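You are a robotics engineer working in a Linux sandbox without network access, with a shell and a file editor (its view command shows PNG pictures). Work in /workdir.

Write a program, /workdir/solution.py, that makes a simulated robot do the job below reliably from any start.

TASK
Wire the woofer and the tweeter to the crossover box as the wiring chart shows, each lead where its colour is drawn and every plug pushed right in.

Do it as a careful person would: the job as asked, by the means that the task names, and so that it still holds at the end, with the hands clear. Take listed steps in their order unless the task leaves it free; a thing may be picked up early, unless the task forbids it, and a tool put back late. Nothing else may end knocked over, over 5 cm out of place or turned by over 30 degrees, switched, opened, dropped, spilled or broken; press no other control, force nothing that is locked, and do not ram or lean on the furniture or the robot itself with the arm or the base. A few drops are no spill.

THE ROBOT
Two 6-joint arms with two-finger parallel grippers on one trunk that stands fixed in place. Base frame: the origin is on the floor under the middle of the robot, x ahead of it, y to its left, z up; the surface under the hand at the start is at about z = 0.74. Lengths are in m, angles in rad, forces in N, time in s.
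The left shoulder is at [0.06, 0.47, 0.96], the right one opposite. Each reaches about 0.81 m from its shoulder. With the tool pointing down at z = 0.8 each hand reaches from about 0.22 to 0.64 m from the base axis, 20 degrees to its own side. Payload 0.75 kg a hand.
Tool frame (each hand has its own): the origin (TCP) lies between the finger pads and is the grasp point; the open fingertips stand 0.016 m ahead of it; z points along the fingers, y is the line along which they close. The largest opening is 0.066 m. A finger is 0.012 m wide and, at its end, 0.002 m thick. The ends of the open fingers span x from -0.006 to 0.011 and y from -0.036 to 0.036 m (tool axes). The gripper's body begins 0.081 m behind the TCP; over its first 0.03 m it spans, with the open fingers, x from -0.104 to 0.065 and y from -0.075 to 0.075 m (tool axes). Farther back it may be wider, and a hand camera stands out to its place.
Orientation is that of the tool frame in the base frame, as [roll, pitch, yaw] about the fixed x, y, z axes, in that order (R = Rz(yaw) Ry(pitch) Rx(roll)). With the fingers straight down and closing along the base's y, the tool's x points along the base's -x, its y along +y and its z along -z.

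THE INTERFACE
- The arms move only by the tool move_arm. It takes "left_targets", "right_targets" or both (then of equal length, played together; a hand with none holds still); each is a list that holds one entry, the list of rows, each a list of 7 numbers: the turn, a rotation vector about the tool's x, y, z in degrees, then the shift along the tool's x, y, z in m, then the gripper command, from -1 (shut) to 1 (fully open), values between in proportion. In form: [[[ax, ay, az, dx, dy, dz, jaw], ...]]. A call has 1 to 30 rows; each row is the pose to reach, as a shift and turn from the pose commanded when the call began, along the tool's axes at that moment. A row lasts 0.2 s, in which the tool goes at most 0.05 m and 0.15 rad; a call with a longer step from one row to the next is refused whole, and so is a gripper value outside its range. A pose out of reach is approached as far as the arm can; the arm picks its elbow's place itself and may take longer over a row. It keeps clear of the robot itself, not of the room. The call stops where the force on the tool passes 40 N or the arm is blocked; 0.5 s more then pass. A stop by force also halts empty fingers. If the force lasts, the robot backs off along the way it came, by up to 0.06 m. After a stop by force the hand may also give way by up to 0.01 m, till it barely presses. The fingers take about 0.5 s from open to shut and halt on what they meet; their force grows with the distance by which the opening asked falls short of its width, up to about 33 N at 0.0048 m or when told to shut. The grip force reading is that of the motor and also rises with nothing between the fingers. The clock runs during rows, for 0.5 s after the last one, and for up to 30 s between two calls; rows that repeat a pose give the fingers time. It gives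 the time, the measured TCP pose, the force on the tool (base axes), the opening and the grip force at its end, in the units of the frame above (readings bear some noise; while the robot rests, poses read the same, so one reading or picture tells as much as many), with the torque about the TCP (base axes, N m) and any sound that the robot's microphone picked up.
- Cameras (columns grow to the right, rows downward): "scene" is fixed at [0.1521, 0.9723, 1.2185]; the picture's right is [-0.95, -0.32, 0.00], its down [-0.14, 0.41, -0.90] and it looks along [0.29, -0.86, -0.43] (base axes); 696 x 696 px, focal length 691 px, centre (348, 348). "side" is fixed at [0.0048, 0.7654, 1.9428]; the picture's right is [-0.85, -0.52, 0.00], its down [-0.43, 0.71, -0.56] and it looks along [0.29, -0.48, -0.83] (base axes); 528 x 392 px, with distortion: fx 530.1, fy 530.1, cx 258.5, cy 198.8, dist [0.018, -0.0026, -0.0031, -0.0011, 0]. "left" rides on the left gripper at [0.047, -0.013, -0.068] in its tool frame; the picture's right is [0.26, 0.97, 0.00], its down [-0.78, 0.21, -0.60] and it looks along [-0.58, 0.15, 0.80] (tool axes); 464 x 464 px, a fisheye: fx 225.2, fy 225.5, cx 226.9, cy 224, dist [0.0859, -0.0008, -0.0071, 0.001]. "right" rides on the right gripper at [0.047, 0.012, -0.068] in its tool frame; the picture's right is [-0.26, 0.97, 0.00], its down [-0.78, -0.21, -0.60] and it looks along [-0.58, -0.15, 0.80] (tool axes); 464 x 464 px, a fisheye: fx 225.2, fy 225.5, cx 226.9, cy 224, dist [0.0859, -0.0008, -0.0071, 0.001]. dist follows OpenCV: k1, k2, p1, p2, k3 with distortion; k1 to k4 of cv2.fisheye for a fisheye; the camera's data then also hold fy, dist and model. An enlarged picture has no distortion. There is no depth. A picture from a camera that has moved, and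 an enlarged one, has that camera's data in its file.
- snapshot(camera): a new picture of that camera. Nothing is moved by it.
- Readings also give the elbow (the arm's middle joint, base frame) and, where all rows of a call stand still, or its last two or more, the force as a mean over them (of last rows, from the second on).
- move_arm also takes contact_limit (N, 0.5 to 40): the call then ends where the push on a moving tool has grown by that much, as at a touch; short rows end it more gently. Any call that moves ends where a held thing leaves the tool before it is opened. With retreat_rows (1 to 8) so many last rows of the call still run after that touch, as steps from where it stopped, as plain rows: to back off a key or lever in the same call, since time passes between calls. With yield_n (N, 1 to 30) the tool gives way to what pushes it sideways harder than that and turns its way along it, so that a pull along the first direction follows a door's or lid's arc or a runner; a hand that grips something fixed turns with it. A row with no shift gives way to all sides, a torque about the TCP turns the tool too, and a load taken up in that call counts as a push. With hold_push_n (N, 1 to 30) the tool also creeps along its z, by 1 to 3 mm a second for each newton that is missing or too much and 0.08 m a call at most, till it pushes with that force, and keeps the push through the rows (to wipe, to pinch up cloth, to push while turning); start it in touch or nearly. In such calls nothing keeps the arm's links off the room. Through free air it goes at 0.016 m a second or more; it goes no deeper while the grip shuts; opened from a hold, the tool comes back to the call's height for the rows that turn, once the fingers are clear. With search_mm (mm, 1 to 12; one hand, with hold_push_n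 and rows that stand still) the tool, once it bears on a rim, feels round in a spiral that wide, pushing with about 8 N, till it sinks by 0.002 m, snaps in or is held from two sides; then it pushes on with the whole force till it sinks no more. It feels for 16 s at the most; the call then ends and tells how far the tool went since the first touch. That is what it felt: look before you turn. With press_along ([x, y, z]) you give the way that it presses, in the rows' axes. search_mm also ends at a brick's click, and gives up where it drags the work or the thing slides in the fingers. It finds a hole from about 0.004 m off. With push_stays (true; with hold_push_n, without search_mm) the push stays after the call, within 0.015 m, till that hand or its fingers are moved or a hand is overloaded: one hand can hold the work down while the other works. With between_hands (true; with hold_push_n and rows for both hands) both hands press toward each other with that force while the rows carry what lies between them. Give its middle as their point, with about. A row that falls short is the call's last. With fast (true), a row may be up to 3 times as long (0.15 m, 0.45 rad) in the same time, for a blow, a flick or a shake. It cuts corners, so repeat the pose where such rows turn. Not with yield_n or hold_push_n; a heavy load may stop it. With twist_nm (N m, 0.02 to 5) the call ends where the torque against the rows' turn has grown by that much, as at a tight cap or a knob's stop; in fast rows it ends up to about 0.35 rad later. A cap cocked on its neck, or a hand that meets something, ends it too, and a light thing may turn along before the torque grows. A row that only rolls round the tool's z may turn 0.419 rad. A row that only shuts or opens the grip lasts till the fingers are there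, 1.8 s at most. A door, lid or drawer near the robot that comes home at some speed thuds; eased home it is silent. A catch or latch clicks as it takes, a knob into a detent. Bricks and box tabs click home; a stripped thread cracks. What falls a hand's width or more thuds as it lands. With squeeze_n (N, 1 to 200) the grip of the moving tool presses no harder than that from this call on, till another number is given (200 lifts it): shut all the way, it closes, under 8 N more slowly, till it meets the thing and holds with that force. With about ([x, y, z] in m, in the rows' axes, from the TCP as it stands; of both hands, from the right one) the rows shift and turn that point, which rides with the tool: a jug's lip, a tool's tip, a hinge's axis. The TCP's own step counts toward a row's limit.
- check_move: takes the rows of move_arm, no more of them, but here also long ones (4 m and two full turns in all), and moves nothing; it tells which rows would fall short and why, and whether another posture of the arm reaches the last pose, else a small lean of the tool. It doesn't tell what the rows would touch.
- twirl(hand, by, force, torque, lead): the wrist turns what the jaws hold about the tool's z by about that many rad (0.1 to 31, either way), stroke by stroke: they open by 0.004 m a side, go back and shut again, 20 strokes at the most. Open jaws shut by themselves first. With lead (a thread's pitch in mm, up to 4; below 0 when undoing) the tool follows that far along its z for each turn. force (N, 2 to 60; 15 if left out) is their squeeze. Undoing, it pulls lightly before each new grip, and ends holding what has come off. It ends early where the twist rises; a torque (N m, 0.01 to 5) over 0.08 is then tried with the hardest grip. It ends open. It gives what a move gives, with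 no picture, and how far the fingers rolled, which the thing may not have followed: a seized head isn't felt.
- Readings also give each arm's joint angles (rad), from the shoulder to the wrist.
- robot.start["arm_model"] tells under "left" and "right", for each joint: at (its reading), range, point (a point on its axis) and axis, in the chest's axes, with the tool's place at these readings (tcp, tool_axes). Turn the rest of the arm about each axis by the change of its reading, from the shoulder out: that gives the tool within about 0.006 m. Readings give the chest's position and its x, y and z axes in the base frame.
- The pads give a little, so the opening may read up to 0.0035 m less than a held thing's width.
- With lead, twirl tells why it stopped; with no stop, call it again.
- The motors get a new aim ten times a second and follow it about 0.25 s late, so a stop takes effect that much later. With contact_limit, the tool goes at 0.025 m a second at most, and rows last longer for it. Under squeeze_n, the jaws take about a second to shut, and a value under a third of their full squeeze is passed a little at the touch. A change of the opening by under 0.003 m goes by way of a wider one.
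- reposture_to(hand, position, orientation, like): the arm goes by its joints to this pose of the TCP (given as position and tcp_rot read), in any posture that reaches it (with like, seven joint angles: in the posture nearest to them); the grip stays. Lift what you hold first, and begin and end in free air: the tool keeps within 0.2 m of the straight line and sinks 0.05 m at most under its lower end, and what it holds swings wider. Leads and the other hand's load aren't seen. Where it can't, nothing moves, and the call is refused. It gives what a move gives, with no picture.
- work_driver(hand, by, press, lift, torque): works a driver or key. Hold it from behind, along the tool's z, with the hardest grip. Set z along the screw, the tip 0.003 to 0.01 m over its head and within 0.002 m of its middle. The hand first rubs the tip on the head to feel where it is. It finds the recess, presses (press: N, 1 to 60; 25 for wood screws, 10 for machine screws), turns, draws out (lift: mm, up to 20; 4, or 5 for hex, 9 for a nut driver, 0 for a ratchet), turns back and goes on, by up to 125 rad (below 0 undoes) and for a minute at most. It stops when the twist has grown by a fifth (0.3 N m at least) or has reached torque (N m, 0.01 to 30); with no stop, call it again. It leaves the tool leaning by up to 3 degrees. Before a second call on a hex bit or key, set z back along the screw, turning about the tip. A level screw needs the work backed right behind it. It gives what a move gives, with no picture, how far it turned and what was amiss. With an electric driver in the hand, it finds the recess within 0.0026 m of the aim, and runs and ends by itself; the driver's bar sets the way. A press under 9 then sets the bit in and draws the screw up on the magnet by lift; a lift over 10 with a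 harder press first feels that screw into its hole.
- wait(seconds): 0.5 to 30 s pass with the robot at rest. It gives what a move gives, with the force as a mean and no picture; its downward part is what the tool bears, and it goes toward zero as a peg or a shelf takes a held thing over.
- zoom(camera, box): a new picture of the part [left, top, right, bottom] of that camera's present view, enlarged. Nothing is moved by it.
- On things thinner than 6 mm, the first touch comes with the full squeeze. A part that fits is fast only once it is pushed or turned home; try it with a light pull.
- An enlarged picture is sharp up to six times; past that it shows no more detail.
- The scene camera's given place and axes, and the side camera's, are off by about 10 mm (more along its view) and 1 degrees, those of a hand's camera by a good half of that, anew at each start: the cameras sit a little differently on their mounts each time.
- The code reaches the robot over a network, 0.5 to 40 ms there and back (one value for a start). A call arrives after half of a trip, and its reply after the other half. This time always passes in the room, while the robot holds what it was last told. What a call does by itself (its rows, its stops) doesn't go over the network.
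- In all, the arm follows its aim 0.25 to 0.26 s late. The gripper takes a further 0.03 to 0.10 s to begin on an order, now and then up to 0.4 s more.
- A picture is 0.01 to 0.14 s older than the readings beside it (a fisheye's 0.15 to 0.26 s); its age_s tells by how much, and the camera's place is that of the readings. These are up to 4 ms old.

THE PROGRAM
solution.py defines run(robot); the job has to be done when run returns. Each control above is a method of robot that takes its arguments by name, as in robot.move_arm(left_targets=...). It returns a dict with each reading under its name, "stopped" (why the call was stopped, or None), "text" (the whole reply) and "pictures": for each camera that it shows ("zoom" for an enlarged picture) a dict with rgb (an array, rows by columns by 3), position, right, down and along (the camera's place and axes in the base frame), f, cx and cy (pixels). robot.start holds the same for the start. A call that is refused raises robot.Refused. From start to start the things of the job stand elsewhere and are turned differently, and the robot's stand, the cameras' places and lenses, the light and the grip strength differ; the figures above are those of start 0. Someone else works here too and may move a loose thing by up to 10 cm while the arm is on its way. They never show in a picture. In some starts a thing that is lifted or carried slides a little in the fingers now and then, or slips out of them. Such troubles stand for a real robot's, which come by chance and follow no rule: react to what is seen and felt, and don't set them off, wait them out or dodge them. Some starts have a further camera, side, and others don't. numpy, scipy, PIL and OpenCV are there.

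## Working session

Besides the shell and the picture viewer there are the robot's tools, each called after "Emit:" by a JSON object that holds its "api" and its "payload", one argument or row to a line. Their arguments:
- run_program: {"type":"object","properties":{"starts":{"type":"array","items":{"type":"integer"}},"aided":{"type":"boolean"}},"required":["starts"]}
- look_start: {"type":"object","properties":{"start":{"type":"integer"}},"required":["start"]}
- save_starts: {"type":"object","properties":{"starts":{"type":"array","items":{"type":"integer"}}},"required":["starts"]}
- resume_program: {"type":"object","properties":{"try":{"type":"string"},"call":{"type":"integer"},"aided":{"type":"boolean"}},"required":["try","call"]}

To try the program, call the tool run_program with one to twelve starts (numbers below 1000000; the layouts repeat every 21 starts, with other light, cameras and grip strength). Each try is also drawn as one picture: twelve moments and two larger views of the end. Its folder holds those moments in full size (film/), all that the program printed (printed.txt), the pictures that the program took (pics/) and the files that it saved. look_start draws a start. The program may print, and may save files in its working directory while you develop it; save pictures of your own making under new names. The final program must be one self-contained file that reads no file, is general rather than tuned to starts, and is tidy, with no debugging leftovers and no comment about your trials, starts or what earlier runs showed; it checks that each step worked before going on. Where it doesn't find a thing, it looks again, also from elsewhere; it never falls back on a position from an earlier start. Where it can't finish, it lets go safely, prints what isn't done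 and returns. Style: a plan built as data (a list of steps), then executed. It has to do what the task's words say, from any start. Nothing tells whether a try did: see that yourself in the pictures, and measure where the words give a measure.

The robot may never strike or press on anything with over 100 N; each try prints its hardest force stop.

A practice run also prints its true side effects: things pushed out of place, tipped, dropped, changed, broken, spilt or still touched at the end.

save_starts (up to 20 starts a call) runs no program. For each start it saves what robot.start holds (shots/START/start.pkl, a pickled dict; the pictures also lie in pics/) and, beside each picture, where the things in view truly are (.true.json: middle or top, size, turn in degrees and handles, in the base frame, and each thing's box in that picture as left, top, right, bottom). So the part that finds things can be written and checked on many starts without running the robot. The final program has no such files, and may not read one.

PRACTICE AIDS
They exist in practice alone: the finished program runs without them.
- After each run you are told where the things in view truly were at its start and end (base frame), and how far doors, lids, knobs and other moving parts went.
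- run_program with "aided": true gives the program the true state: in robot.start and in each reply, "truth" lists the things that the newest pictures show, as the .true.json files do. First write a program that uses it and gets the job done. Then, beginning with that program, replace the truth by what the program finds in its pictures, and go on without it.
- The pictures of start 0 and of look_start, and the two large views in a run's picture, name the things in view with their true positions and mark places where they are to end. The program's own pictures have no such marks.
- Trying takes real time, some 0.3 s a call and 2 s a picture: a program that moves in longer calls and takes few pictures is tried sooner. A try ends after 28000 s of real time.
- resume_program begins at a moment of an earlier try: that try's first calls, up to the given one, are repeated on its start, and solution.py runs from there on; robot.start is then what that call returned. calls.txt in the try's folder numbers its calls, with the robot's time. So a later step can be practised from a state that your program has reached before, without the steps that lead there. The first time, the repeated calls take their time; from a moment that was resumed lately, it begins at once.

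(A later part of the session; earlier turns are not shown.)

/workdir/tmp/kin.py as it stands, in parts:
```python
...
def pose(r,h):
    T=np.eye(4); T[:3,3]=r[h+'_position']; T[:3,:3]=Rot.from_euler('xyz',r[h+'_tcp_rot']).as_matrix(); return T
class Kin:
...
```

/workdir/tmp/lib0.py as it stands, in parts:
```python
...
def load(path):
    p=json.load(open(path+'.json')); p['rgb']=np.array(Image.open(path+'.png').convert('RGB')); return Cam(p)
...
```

View /workdir/tmp/m.jpg

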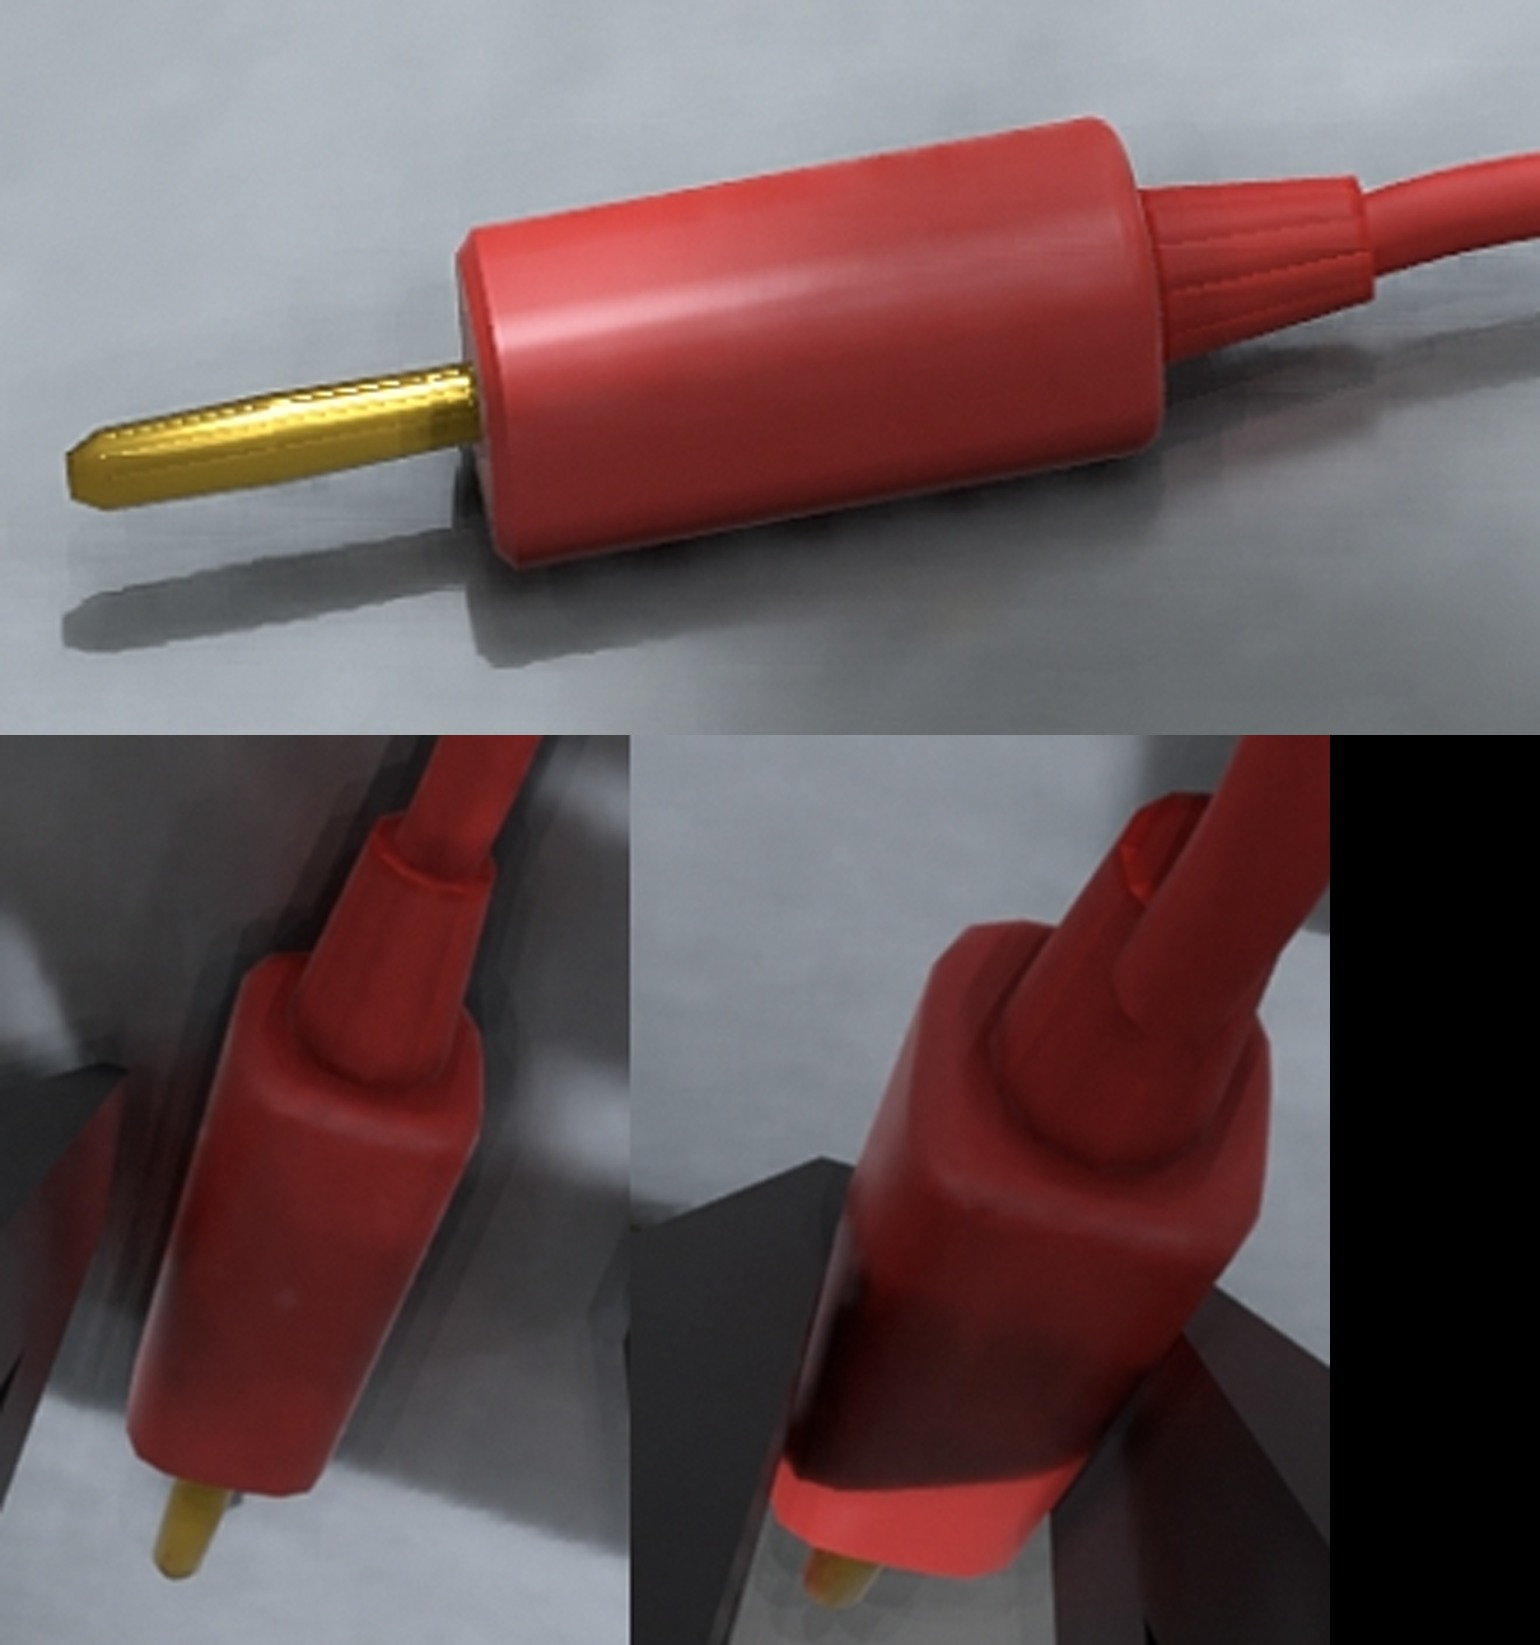

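```bash
mkdir -p /workdir/dev; cd /workdir/dev; cat > a_vision.py <<'E'
import cv2
import numpy as np
from scipy.optimize import least_squares
from scipy.spatial.transform import Rotation

MM = 0.001
DEG = np.pi / 180
TABLE = 0.74

# ---------------------------------------------------------------- poses


def pose(shift=(0, 0, 0), turn=(0, 0, 0)):
    """A 4x4 pose from a shift and a rotation vector."""
    T = np.eye(4)
    T[:3, :3] = cv2.Rodrigues(np.array(turn, float))[0]
    T[:3, 3] = shift
    return T


def inv(T):
    return np.linalg.inv(T)


def apply(T, points):
    return np.asarray(points) @ T[:3, :3].T + T[:3, 3]


def turn_of(T):
    return Rotation.from_matrix(T[:3, :3]).as_rotvec()


def yaw_of(T):
    return np.arctan2(T[1, 0], T[0, 0])


def level(position, yaw):
    return pose(position, (0, 0, yaw))


def unit(v):
    return v / (np.linalg.norm(v, axis=-1, keepdims=True) + 1e-12)


def grid(*axes):
    return np.stack(np.meshgrid(*axes, indexing="ij"), -1).reshape(-1, len(axes))


def span(reach, step):
    n = int(round(reach / step))
    return np.arange(-n, n + 1) * step


# ---------------------------------------------------------------- pictures


class View:
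    """One picture, its lens, and the camera's pose in the room."""

    def __init__(self, picture, place):
        self.rgb = picture["rgb"].astype(np.float32)
        self.place = place
        self.focal = np.array([picture["f"], picture.get("fy", picture["f"])])
        self.centre = np.array([picture["cx"], picture["cy"]])
        self.fisheye = picture["dist"] if picture.get("model") == "fisheye" else None

    def pixels(self, points):
        """Pixels of points given in the camera's frame."""
        if self.fisheye is None:
            return points[..., :2] / np.maximum(points[..., 2:], 1e-4) * self.focal + self.centre
        radius = np.hypot(points[..., 0], points[..., 1]) + 1e-12
        angle = np.arctan2(radius, points[..., 2])
        bent = angle * np.polyval([*self.fisheye[::-1], 1], np.minimum(angle, 1.3) ** 2)
        return points[..., :2] * (bent / radius)[..., None] * self.focal + self.centre

    def project(self, points):
        return self.pixels(apply(inv(self.place), points))

    def ray(self, pixel):
        """The unit direction, in the room, in which a pixel looks."""
        flat = (np.asarray(pixel, float) - self.centre) / self.focal
        if self.fisheye is not None:
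            bent = angle = np.linalg.norm(flat) + 1e-9
            for _ in range(8):
                angle = bent / np.polyval([*self.fisheye[::-1], 1], angle ** 2)
            flat = flat * np.tan(min(angle, 1.5)) / bent
        return self.place[:3, :3] @ unit(np.r_[flat, 1])

    def channel(self, weights, blur=0.9):
        return cv2.GaussianBlur(self.rgb @ np.array(weights, np.float32), (0, 0), blur)


def sample(image, pixels):
    """Image values at an array of pixels; NaN outside the picture."""
    flat = (pixels - 0.5).astype(np.float32).reshape(-1, 2)
    rows = np.resize(flat, (-(-len(flat) // 1024), 1024, 2))
    values = cv2.remap(image, rows, None, cv2.INTER_LINEAR, borderValue=(np.nan,) * 4)
    return values.reshape(-1, *image.shape[2:])[:len(flat)].reshape(pixels.shape[:-1] + image.shape[2:])


def hull_mask(view, solids, margin=0):
    """The pixels covered by convex solids, each given by its corners in the room."""
    mask = np.zeros(view.rgb.shape[:2], np.uint8)
    for corners in solids:
        between = (corners[:, None] + corners[None]).reshape(-1, 3) / 2
        pixels = np.clip(view.project(between) - 0.5, -3000, 3000)
        cv2.fillConvexPoly(mask, cv2.convexHull(np.round(pixels).astype(np.int32)), 1)
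    return cv2.dilate(mask, np.ones((2 * margin + 1,) * 2, np.uint8)).astype(np.float32)


def find_edges(image, pixels, normals, reach, contrast):
    """Along each normal, the place of the steepest rise within reach, and whether there is one."""
    steps = np.arange(-reach - 1, reach + 1.01, 0.5)
    profile = sample(image, pixels[:, None] + steps[None, :, None] * normals[:, None])
    rise = np.nan_to_num(profile[:, 2:] - profile[:, :-2])
    favour = 1 - 0.4 * (steps[2:-2] / reach) ** 2
    best = np.argmax(rise[:, 1:-1] * favour, axis=1) + 1
    before, peak, after = (rise[np.arange(len(rise)), best + k] for k in (-1, 0, 1))
    nudge = np.clip(0.5 * (before - after) / np.minimum(before - 2 * peak + after, -1e-6), -1, 1)
    found = (peak > contrast) & (peak >= 0.97 * np.maximum(before, after))
    return pixels + (steps[best + 1] + 0.5 * nudge)[:, None] * normals, found


class Fit:
    """A model's pose, refined until its outline lies on the picture's edges.

    outline(T) yields (points, pixel normals, image) for the model at pose T; the image rises
    across the edge along the normals. The pose is start @ pose(x), with spread as the prior on x.
    """

    def __init__(self, view, outline, start, spread, reaches, hidden=None, first=None, contrast=3.0):
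        spread = np.array(spread, float)
        x = np.zeros(6) if first is None else np.array(first, float)
        to_camera = inv(view.place) @ start
        for reach in reaches:
            T = start @ pose(x[:3], x[3:])
            parts = []
            for points, normals, image in outline(T):
                pixels = view.project(apply(T, points))
                seen = np.isfinite(sample(image, pixels))
                if hidden is not None:
                    seen &= sample(hidden, pixels) < 0.5
                edges, found = find_edges(image, pixels, normals, reach, contrast)
                parts.append((points, normals, edges, seen, found & seen))
            points, normals, edges, seen, found = (np.concatenate(p) for p in zip(*parts))

            def misses(x):
                return np.sum((view.pixels(apply(to_camera @ pose(x[:3], x[3:]), points)) - edges) * normals, 1)

            for _ in range(4):
                miss = misses(x)
                slope = np.stack([(misses(x + step) - miss) / 1e-6 for step in np.eye(6) * 1e-6], 1)
                weight = found / (1 + (miss / (0.3 * reach)) ** 2) ** 2 / max(0.3 * reach, 0.8) ** 2
                knowledge = slope.T @ (slope * weight[:, None]) + np.diag(spread ** -2)
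                x = x - np.linalg.solve(knowledge, slope.T @ (weight * miss) + x / spread ** 2)
        self.pose = start @ pose(x[:3], x[3:])
        self.change = x
        self.points, self.seen = points, seen
        self.good = found & (np.abs(misses(x)) < 0.45 * reaches[-1])
        self.share = self.good.sum() / max(seen.sum(), 1)
        self.covariance = np.linalg.inv(knowledge)


def flat_normals(view, T, points, tangents, outward):
    """Pixel normals of model edges, pointing the way that outward does."""
    at = view.project(apply(T, points))
    along = view.project(apply(T, points + 1e-4 * tangents)) - at
    normals = unit(np.c_[along[:, 1], -along[:, 0]])
    away = view.project(apply(T, points + 1e-4 * outward)) - at
    return normals * np.sign(np.sum(normals * away, 1))[:, None]


# ---------------------------------------------------------------- the fingers

# One finger in the tool frame, y counted outward from its pad: three straight edges of its
# outline with the side on which they are free, and two convex solids that cover it.
FINGER_EDGES = MM * np.array([[[8.64, 0, 16.04], [-1.1, 0, 16.04]],
                              [[-1.1, 0, 16.04], [-17.37, 4.38, -30.7]],
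                              [[13.15, 11.24, -5.7], [8.64, 2.15, 16.04]]])
FINGER_FREE = np.array([[0, -1, 0], [0, -1, 0], [0, 1, 1]])
FINGER_SOLIDS = [MM * np.array([[8.64, 0, 16], [-1.1, 0, 16], [8.64, 2.2, 16], [-1.1, 2.2, 16], [-25.5, 6.6, -54],
                                [-25.5, 24, -54], [19.5, 4.8, -36], [19.5, 24, -36]]),
                 MM * np.array([[x, y, z] for x, z in ((19, -33), (27, -38), (31, -45), (31, -53), (24, -64),
                                                       (-22, -64), (-25, -52))
                                for y in (0.094 * (16 - z), 27)])]


def both_fingers(points, opening):
    right = points + [0, opening / 2, 0]
    return [right, right * [1, -1, 1]]


def finger_solids(tool, opening):
    return [apply(tool, s) for solid in FINGER_SOLIDS for s in both_fingers(solid, opening)]


def calibrate_mount(picture, nominal, opening):
    """The camera's true pose in the tool frame, from where the fingers show; None if they don't."""
    view = View(picture, np.eye(4))
    image = view.channel((0.34, 0.33, 0.33))
    ends = np.concatenate(both_fingers(FINGER_EDGES, opening))
    share = np.linspace(0.12, 0.88, 14)[None, :, None]
    on_tool = (ends[:, :1] * (1 - share) + ends[:, 1:] * share).reshape(-1, 3)
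    points = apply(inv(nominal), on_tool)
    tangents = np.repeat(unit(ends[:, 1] - ends[:, 0]), 14, 0) @ nominal[:3, :3]
    outward = np.repeat(np.r_[FINGER_FREE, FINGER_FREE * [1, -1, 1]], 14, 0) @ nominal[:3, :3]

    def outline(T):
        return [(points, flat_normals(view, T, points, tangents, outward), image)]

    shifts = grid(span(12 * MM, MM), span(12 * MM, MM), span(21 * MM, 1.5 * MM))
    pixels = view.pixels(points[None] + shifts[:, None])
    step = outline(np.eye(4))[0][1] * view.focal[0] / 110
    score = np.nansum(np.clip(sample(image, pixels + step) - sample(image, pixels - step), -50, 50), 1)
    fit = Fit(view, outline, np.eye(4), [6 * MM] * 3 + [0.5 * DEG] * 3, (6, 3, 2, 1.5),
              first=np.r_[shifts[np.argmax(score)], 0, 0, 0])
    return nominal @ inv(fit.pose) if fit.share > 0.7 else None


# ---------------------------------------------------------------- a pair of sockets

# The pair's frame lies on the panel midway between its sockets: x into the box, y left, z up.
SOCKET_HEIGHT = 0.039
SOCKET_SIDE = 26 * MM
DISC = 11 * MM


def pair_marks():
    """Points and outward normals on the two discs and on the + and - printed under them."""
    points, outward = [], []
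    for side in (1, -1):
        for angle in np.linspace(0, 2 * np.pi, 48, endpoint=False):
            outward.append(np.array([0, np.cos(angle), np.sin(angle)]))
            points.append([0, side * SOCKET_SIDE, 0] + DISC * outward[-1])
        middle = np.array([0, side * SOCKET_SIDE, -24 * MM])
        y, z = np.eye(3)[1:]
        for along, across in ((y, z), (z, y))[:2 if side > 0 else 1]:
            for s in (1, -1):
                for t in (-4.8, -3, 3, 4.8):
                    points.append(middle + MM * (t * along + 1.3 * s * across))
                    outward.append(s * across)
                for t in (-0.3, 0.3):
                    points.append(middle + MM * (6 * s * along + t * across))
                    outward.append(s * along)
    return np.array(points), np.array(outward)


MARKS, MARKS_OUT = pair_marks()
ON_RED_DISC = np.arange(len(MARKS)) < 48


def pair_scores(view, poses, hidden, gap=1.3 * MM):
    """How well each pose lays the pair's marks on dark-to-light edges, from 0 to 1."""
    in_camera = inv(view.place) @ poses

    def at(points):
        return view.pixels(points @ in_camera[:, :3, :3].transpose(0, 2, 1) + in_camera[:, None, :3, 3])

    rgb = cv2.GaussianBlur(view.rgb, (0, 0), 0.7) + 8
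    inner, outer = sample(rgb, at(MARKS - gap * MARKS_OUT)), sample(rgb, at(MARKS + gap * MARKS_OUT))
    edge = np.clip(np.log(outer[..., 1] / inner[..., 1]) / 0.45, -1, 1)
    red = np.log(inner[..., 0] / inner[..., 1] * outer[..., 1] / outer[..., 0]) > 0.35
    edge = np.where(red == ON_RED_DISC, edge, np.minimum(edge, 0))
    return np.nansum(edge * (sample(hidden, at(MARKS)) < 0.5), 1) / len(MARKS)


def fit_pair(view, guess, spread, hidden, first=None):
    image = view.channel((0, 1, 0))
    tangents = np.cross(MARKS_OUT, [1, 0, 0])
    scale = view.focal[0] / np.linalg.norm(guess[:3, 3] - view.place[:3, 3])

    def outline(T):
        return [(MARKS, flat_normals(view, T, MARKS, tangents, MARKS_OUT), image)]

    reaches = [max(r * MM * scale, 1.5) for r in (2.5, 1.5, 0.8, 0.4, 0.3)]
    return Fit(view, outline, guess, spread, reaches, hidden, first)


def find_pairs(view, hidden):
    """Every pair of sockets that the picture shows, as fits."""
    rgb = cv2.GaussianBlur(view.rgb, (0, 0), 0.7) + 8
    red = (rgb[..., 0] > 1.9 * rgb[..., 1]) & (rgb[..., 0] > 1.7 * rgb[..., 2]) & (hidden < 0.5)
    eye, fits = view.place[:3, 3], []
    for contour in cv2.findContours(red.astype(np.uint8), cv2.RETR_EXTERNAL, cv2.CHAIN_APPROX_NONE)[0]:
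        if cv2.contourArea(contour) < 25:
            continue
        middle, sizes, _ = cv2.minAreaRect(contour)
        ray = view.ray(np.add(middle, 0.5))
        width = np.linalg.norm(view.ray(np.add(middle, [0.5 + max(sizes) / 2, 0.5])) - ray) * 2
        if min(sizes) < 0.3 * max(sizes) or ray[0] < 0.2:
            continue
        poses = []
        for distance in 2 * DISC / width * np.exp(span(0.3, 0.04)):
            spot = eye + distance * ray
            if abs(spot[2] - TABLE - SOCKET_HEIGHT) < 0.02 + 0.1 * distance:
                poses += [level(spot, yaw) @ pose(turn=(roll, 0, 0)) @ pose((0, -SOCKET_SIDE, 0))
                          for yaw in span(30 * DEG, 7.5 * DEG) for roll in span(6 * DEG, 2 * DEG)]
        if not poses:
            continue
        scores = pair_scores(view, np.array(poses), hidden)
        if scores.max() > 0.4:
            fit = fit_pair(view, poses[np.argmax(scores)], [0.03] * 3 + [6 * DEG, 6 * DEG, 15 * DEG], hidden)
            if fit.good.sum() > 0.55 * len(MARKS):
                fits.append(fit)
    return fits


# ---------------------------------------------------------------- a plug

# The plug's frame lies in the front face of its barrel: x along the pin, z up.
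PIN = 18 * MM
BARREL = 30 * MM
HALF_WIDTH = 6 * MM
GOLD = (-0.5, -0.5, 1)
# Channel weights in which each colour is darker than the table.
COLOURS = {"red": (-1, 0.5, 0.5), "black": (0.34, 0.33, 0.33), "yellow": GOLD, "blue": (0.8, 0.2, -1)}


def ring(x, radius, squareness=2.0):
    angle = np.linspace(0, 2 * np.pi, 24, endpoint=False)
    c, s = np.cos(angle), np.sin(angle)
    r = radius / (np.abs(c) ** squareness + np.abs(s) ** squareness) ** (1 / squareness)
    return MM * np.c_[np.full(24, x), r * c, r * s]


PLUG_SOLIDS = [np.r_[ring(0, 5.3, 4), ring(-0.7, 6, 4), ring(-29.3, 6, 4), ring(-30, 5.3, 4)],
               np.r_[ring(-30, 3.8), ring(-40, 2.7)],
               np.r_[ring(0, 1.7), ring(16.5, 1.7), ring(18, 1.0)]]
CABLE_END = np.r_[ring(-36, 2.2), ring(-42, 3.5)]


def plug_outline(view, colour, solids=PLUG_SOLIDS):
    """The outline function of a plug: the rim of the union of its barrel, sleeve and pin."""
    images = [view.channel(COLOURS[colour])] * 2 + [view.channel(GOLD)]

    def outline(T):
        corners = [view.project(apply(T, solid)).astype(np.float32) for solid in [*solids, CABLE_END]]
        rims = [cv2.convexHull(c, returnPoints=False)[:, 0] for c in corners]
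        parts = []
        for k, (solid, image) in enumerate(zip(solids, images)):
            loop = np.r_[rims[k], rims[k][0]]
            way = np.r_[0, np.cumsum(np.linalg.norm(np.diff(corners[k][loop], axis=0), axis=1))]
            marks = np.linspace(0, way[-1], (90, 36, 44)[k], endpoint=False) + 1e-3
            side = np.searchsorted(way, marks) - 1
            share = ((marks - way[side]) / np.diff(way)[side])[:, None]
            points = solid[loop[side]] * (1 - share) + solid[loop[side + 1]] * share
            along = corners[k][loop[side + 1]] - corners[k][loop[side]]
            normals = unit(np.c_[along[:, 1], -along[:, 0]])
            pixels = view.project(apply(T, points))
            free = [all(cv2.pointPolygonTest(corners[j][rims[j]], tuple(p), True) < -1.5
                        for j in range(len(corners)) if j != k) for p in pixels]
            parts.append((points[free], normals[free], image))
        return parts

    return outline


def fit_plug(view, colour, guess, spread, hidden, reach=3 * MM, solids=PLUG_SOLIDS):
    scale = view.focal[0] / np.linalg.norm(guess[:3, 3] - view.place[:3, 3])
    reaches = [max(r * scale, 1.5) for r in (reach, 1.5 * MM, 0.8 * MM, 0.45 * MM, 0.35 * MM)]
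    return Fit(view, plug_outline(view, colour, solids), guess, spread, reaches, hidden, contrast=1.5)
E
cat > tools.py <<'E'
import sys, pickle, json, glob, os
sys.path.insert(0,'/workdir/dev')
from PIL import Image
import numpy as np, cv2
np.set_printoptions(linewidth=200,suppress=True,precision=2)
def loadpic(path):
    p=json.load(open(path+'.json')); p['rgb']=np.array(Image.open(path+'.png').convert('RGB')); return p
def given(p):
    T=np.eye(4); u,_,v=np.linalg.svd(np.array([p['right'],p['down'],p['along']],float).T); T[:3,:3]=u@v; T[:3,3]=p['position']; return T
def montage(ims,cols,size=464,out='/workdir/tmp/m.jpg'):
    o=[]
    for im in ims:
        im=np.clip(im,0,255).astype(np.uint8)
        if im.ndim==2: im=np.dstack([im]*3)
        h,w=im.shape[:2]; k=size/max(h,w)
        im=cv2.resize(im,(int(w*k),int(h*k)),interpolation=cv2.INTER_AREA if k<1 else cv2.INTER_CUBIC)
        c=np.zeros((size,size,3),np.uint8); c[:im.shape[0],:im.shape[1]]=im; o.append(c)
    while len(o)%cols: o.append(np.zeros_like(o[0]))
    Image.fromarray(np.vstack([np.hstack(o[i:i+cols]) for i in range(0,len(o),cols)])).save(out,quality=88)
def draw(view,fits=(),hidden=None,text='',gamma=0.8,k=1):
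    im=(255*(view.rgb/255)**gamma).astype(np.uint8).copy()
    if k!=1: im=cv2.resize(im,None,fx=k,fy=k,interpolation=cv2.INTER_CUBIC)
    if hidden is not None:
        cv2.drawContours(im,[(c*k).astype(np.int32) for c in cv2.findContours((hidden>.5).astype(np.uint8),cv2.RETR_LIST,cv2.CHAIN_APPROX_NONE)[0]],-1,(255,0,255),1)
    for f in fits:
        q=view.project(f.points@f.pose[:3,:3].T+f.pose[:3,3])*k
        for p,g,s in zip(q,f.good,f.seen):
            if np.all(np.abs(p)<5000): cv2.circle(im,(int((p[0]-.5)*16),int((p[1]-.5)*16)),14,(0,255,0) if g else (255,128,0) if s else (0,200,255),-1,cv2.LINE_AA,4)
    for i,t in enumerate(text.split('\n')): cv2.putText(im,t,(3,13+14*i),0,0.42,(0,0,0),3); cv2.putText(im,t,(3,13+14*i),0,0.42,(255,255,0),1)
    return im
E
cat > t1.py <<'E'
from tools import *
from a_vision import *
import time
NOM={h:pose((.0474,sy*.0125,-.0675),Rotation.from_euler('xyz',[-36.6,0,yw],degrees=True).as_rotvec()) for h,sy,yw in(('left',-1,75.2),('right',1,104.8))}
g,X=pickle.load(open('../tmp/mounts.pkl','rb'))
ims=[]
for i in range(21):
    st=pickle.load(open(f'../shots/{i}/start.pkl','rb'))
    for h in NOM:
        t=time.time();M=calibrate_mount(st['pictures'][h],NOM[h],st[h+'_grip_width'])
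        if M is None: print(i,h,'none'); continue
        d=(M[:3,3]-NOM[h][:3,3]-X[(i,h)][:3])*1000+[2.84,0,.7]
        if abs(d).max()>.5: print(i,h,d,time.time()-t)
for i in(9,0,5):
    L=pickle.load(open(f'../runs/005_start{i}/log.pkl','rb')); P=[e for e in L if e['kind']=='pic']
    for h,k in(('left',-16),('right',-8)):
        w=P[k]['r'][h+'_grip_width']; M=calibrate_mount(P[k]['pic'],NOM[h],w); M2=calibrate_mount(P[k+1]['pic'],NOM[h],w); print(M[:3,3]*1000,M2[:3,3]*1000,turn_of(inv(M)@M2)/DEG)
        for e in(P[k],P[k+6]):
            v=View(e['pic'],M); ims.append(draw(v,hidden=hull_mask(v,finger_solids(np.eye(4),e['r'][h+'_grip_width']))))
montage(ims,4)
E
python3 t1.py
```

```text
0 left [-0.04 -0.61 -1.14] 0.4784231185913086
5 right [-0.05  0.53  0.39] 0.38457679748535156
[ 49.72 -14.81 -73.5 ] [ 49.86 -15.06 -73.54] [-0.1   0.05 -0.07]
[ 43.35  14.22 -60.87] [ 43.54  14.04 -60.92] [-0.09  0.1   0.02]
[ 47.63 -12.98 -62.9 ] [ 47.95 -13.05 -62.84] [-0.24 -0.07 -0.08]
[ 54.66  14.88 -71.17] [ 54.72  15.05 -71.52] [ 0.02 -0.11  0.05]
[ 50.87 -14.3  -69.93] [ 50.8  -14.58 -70.06] [ 0.04  0.12 -0.06]
[ 54.85  14.63 -76.25] [ 55.02  14.23 -76.65] [0.05 0.2  0.  ]
```

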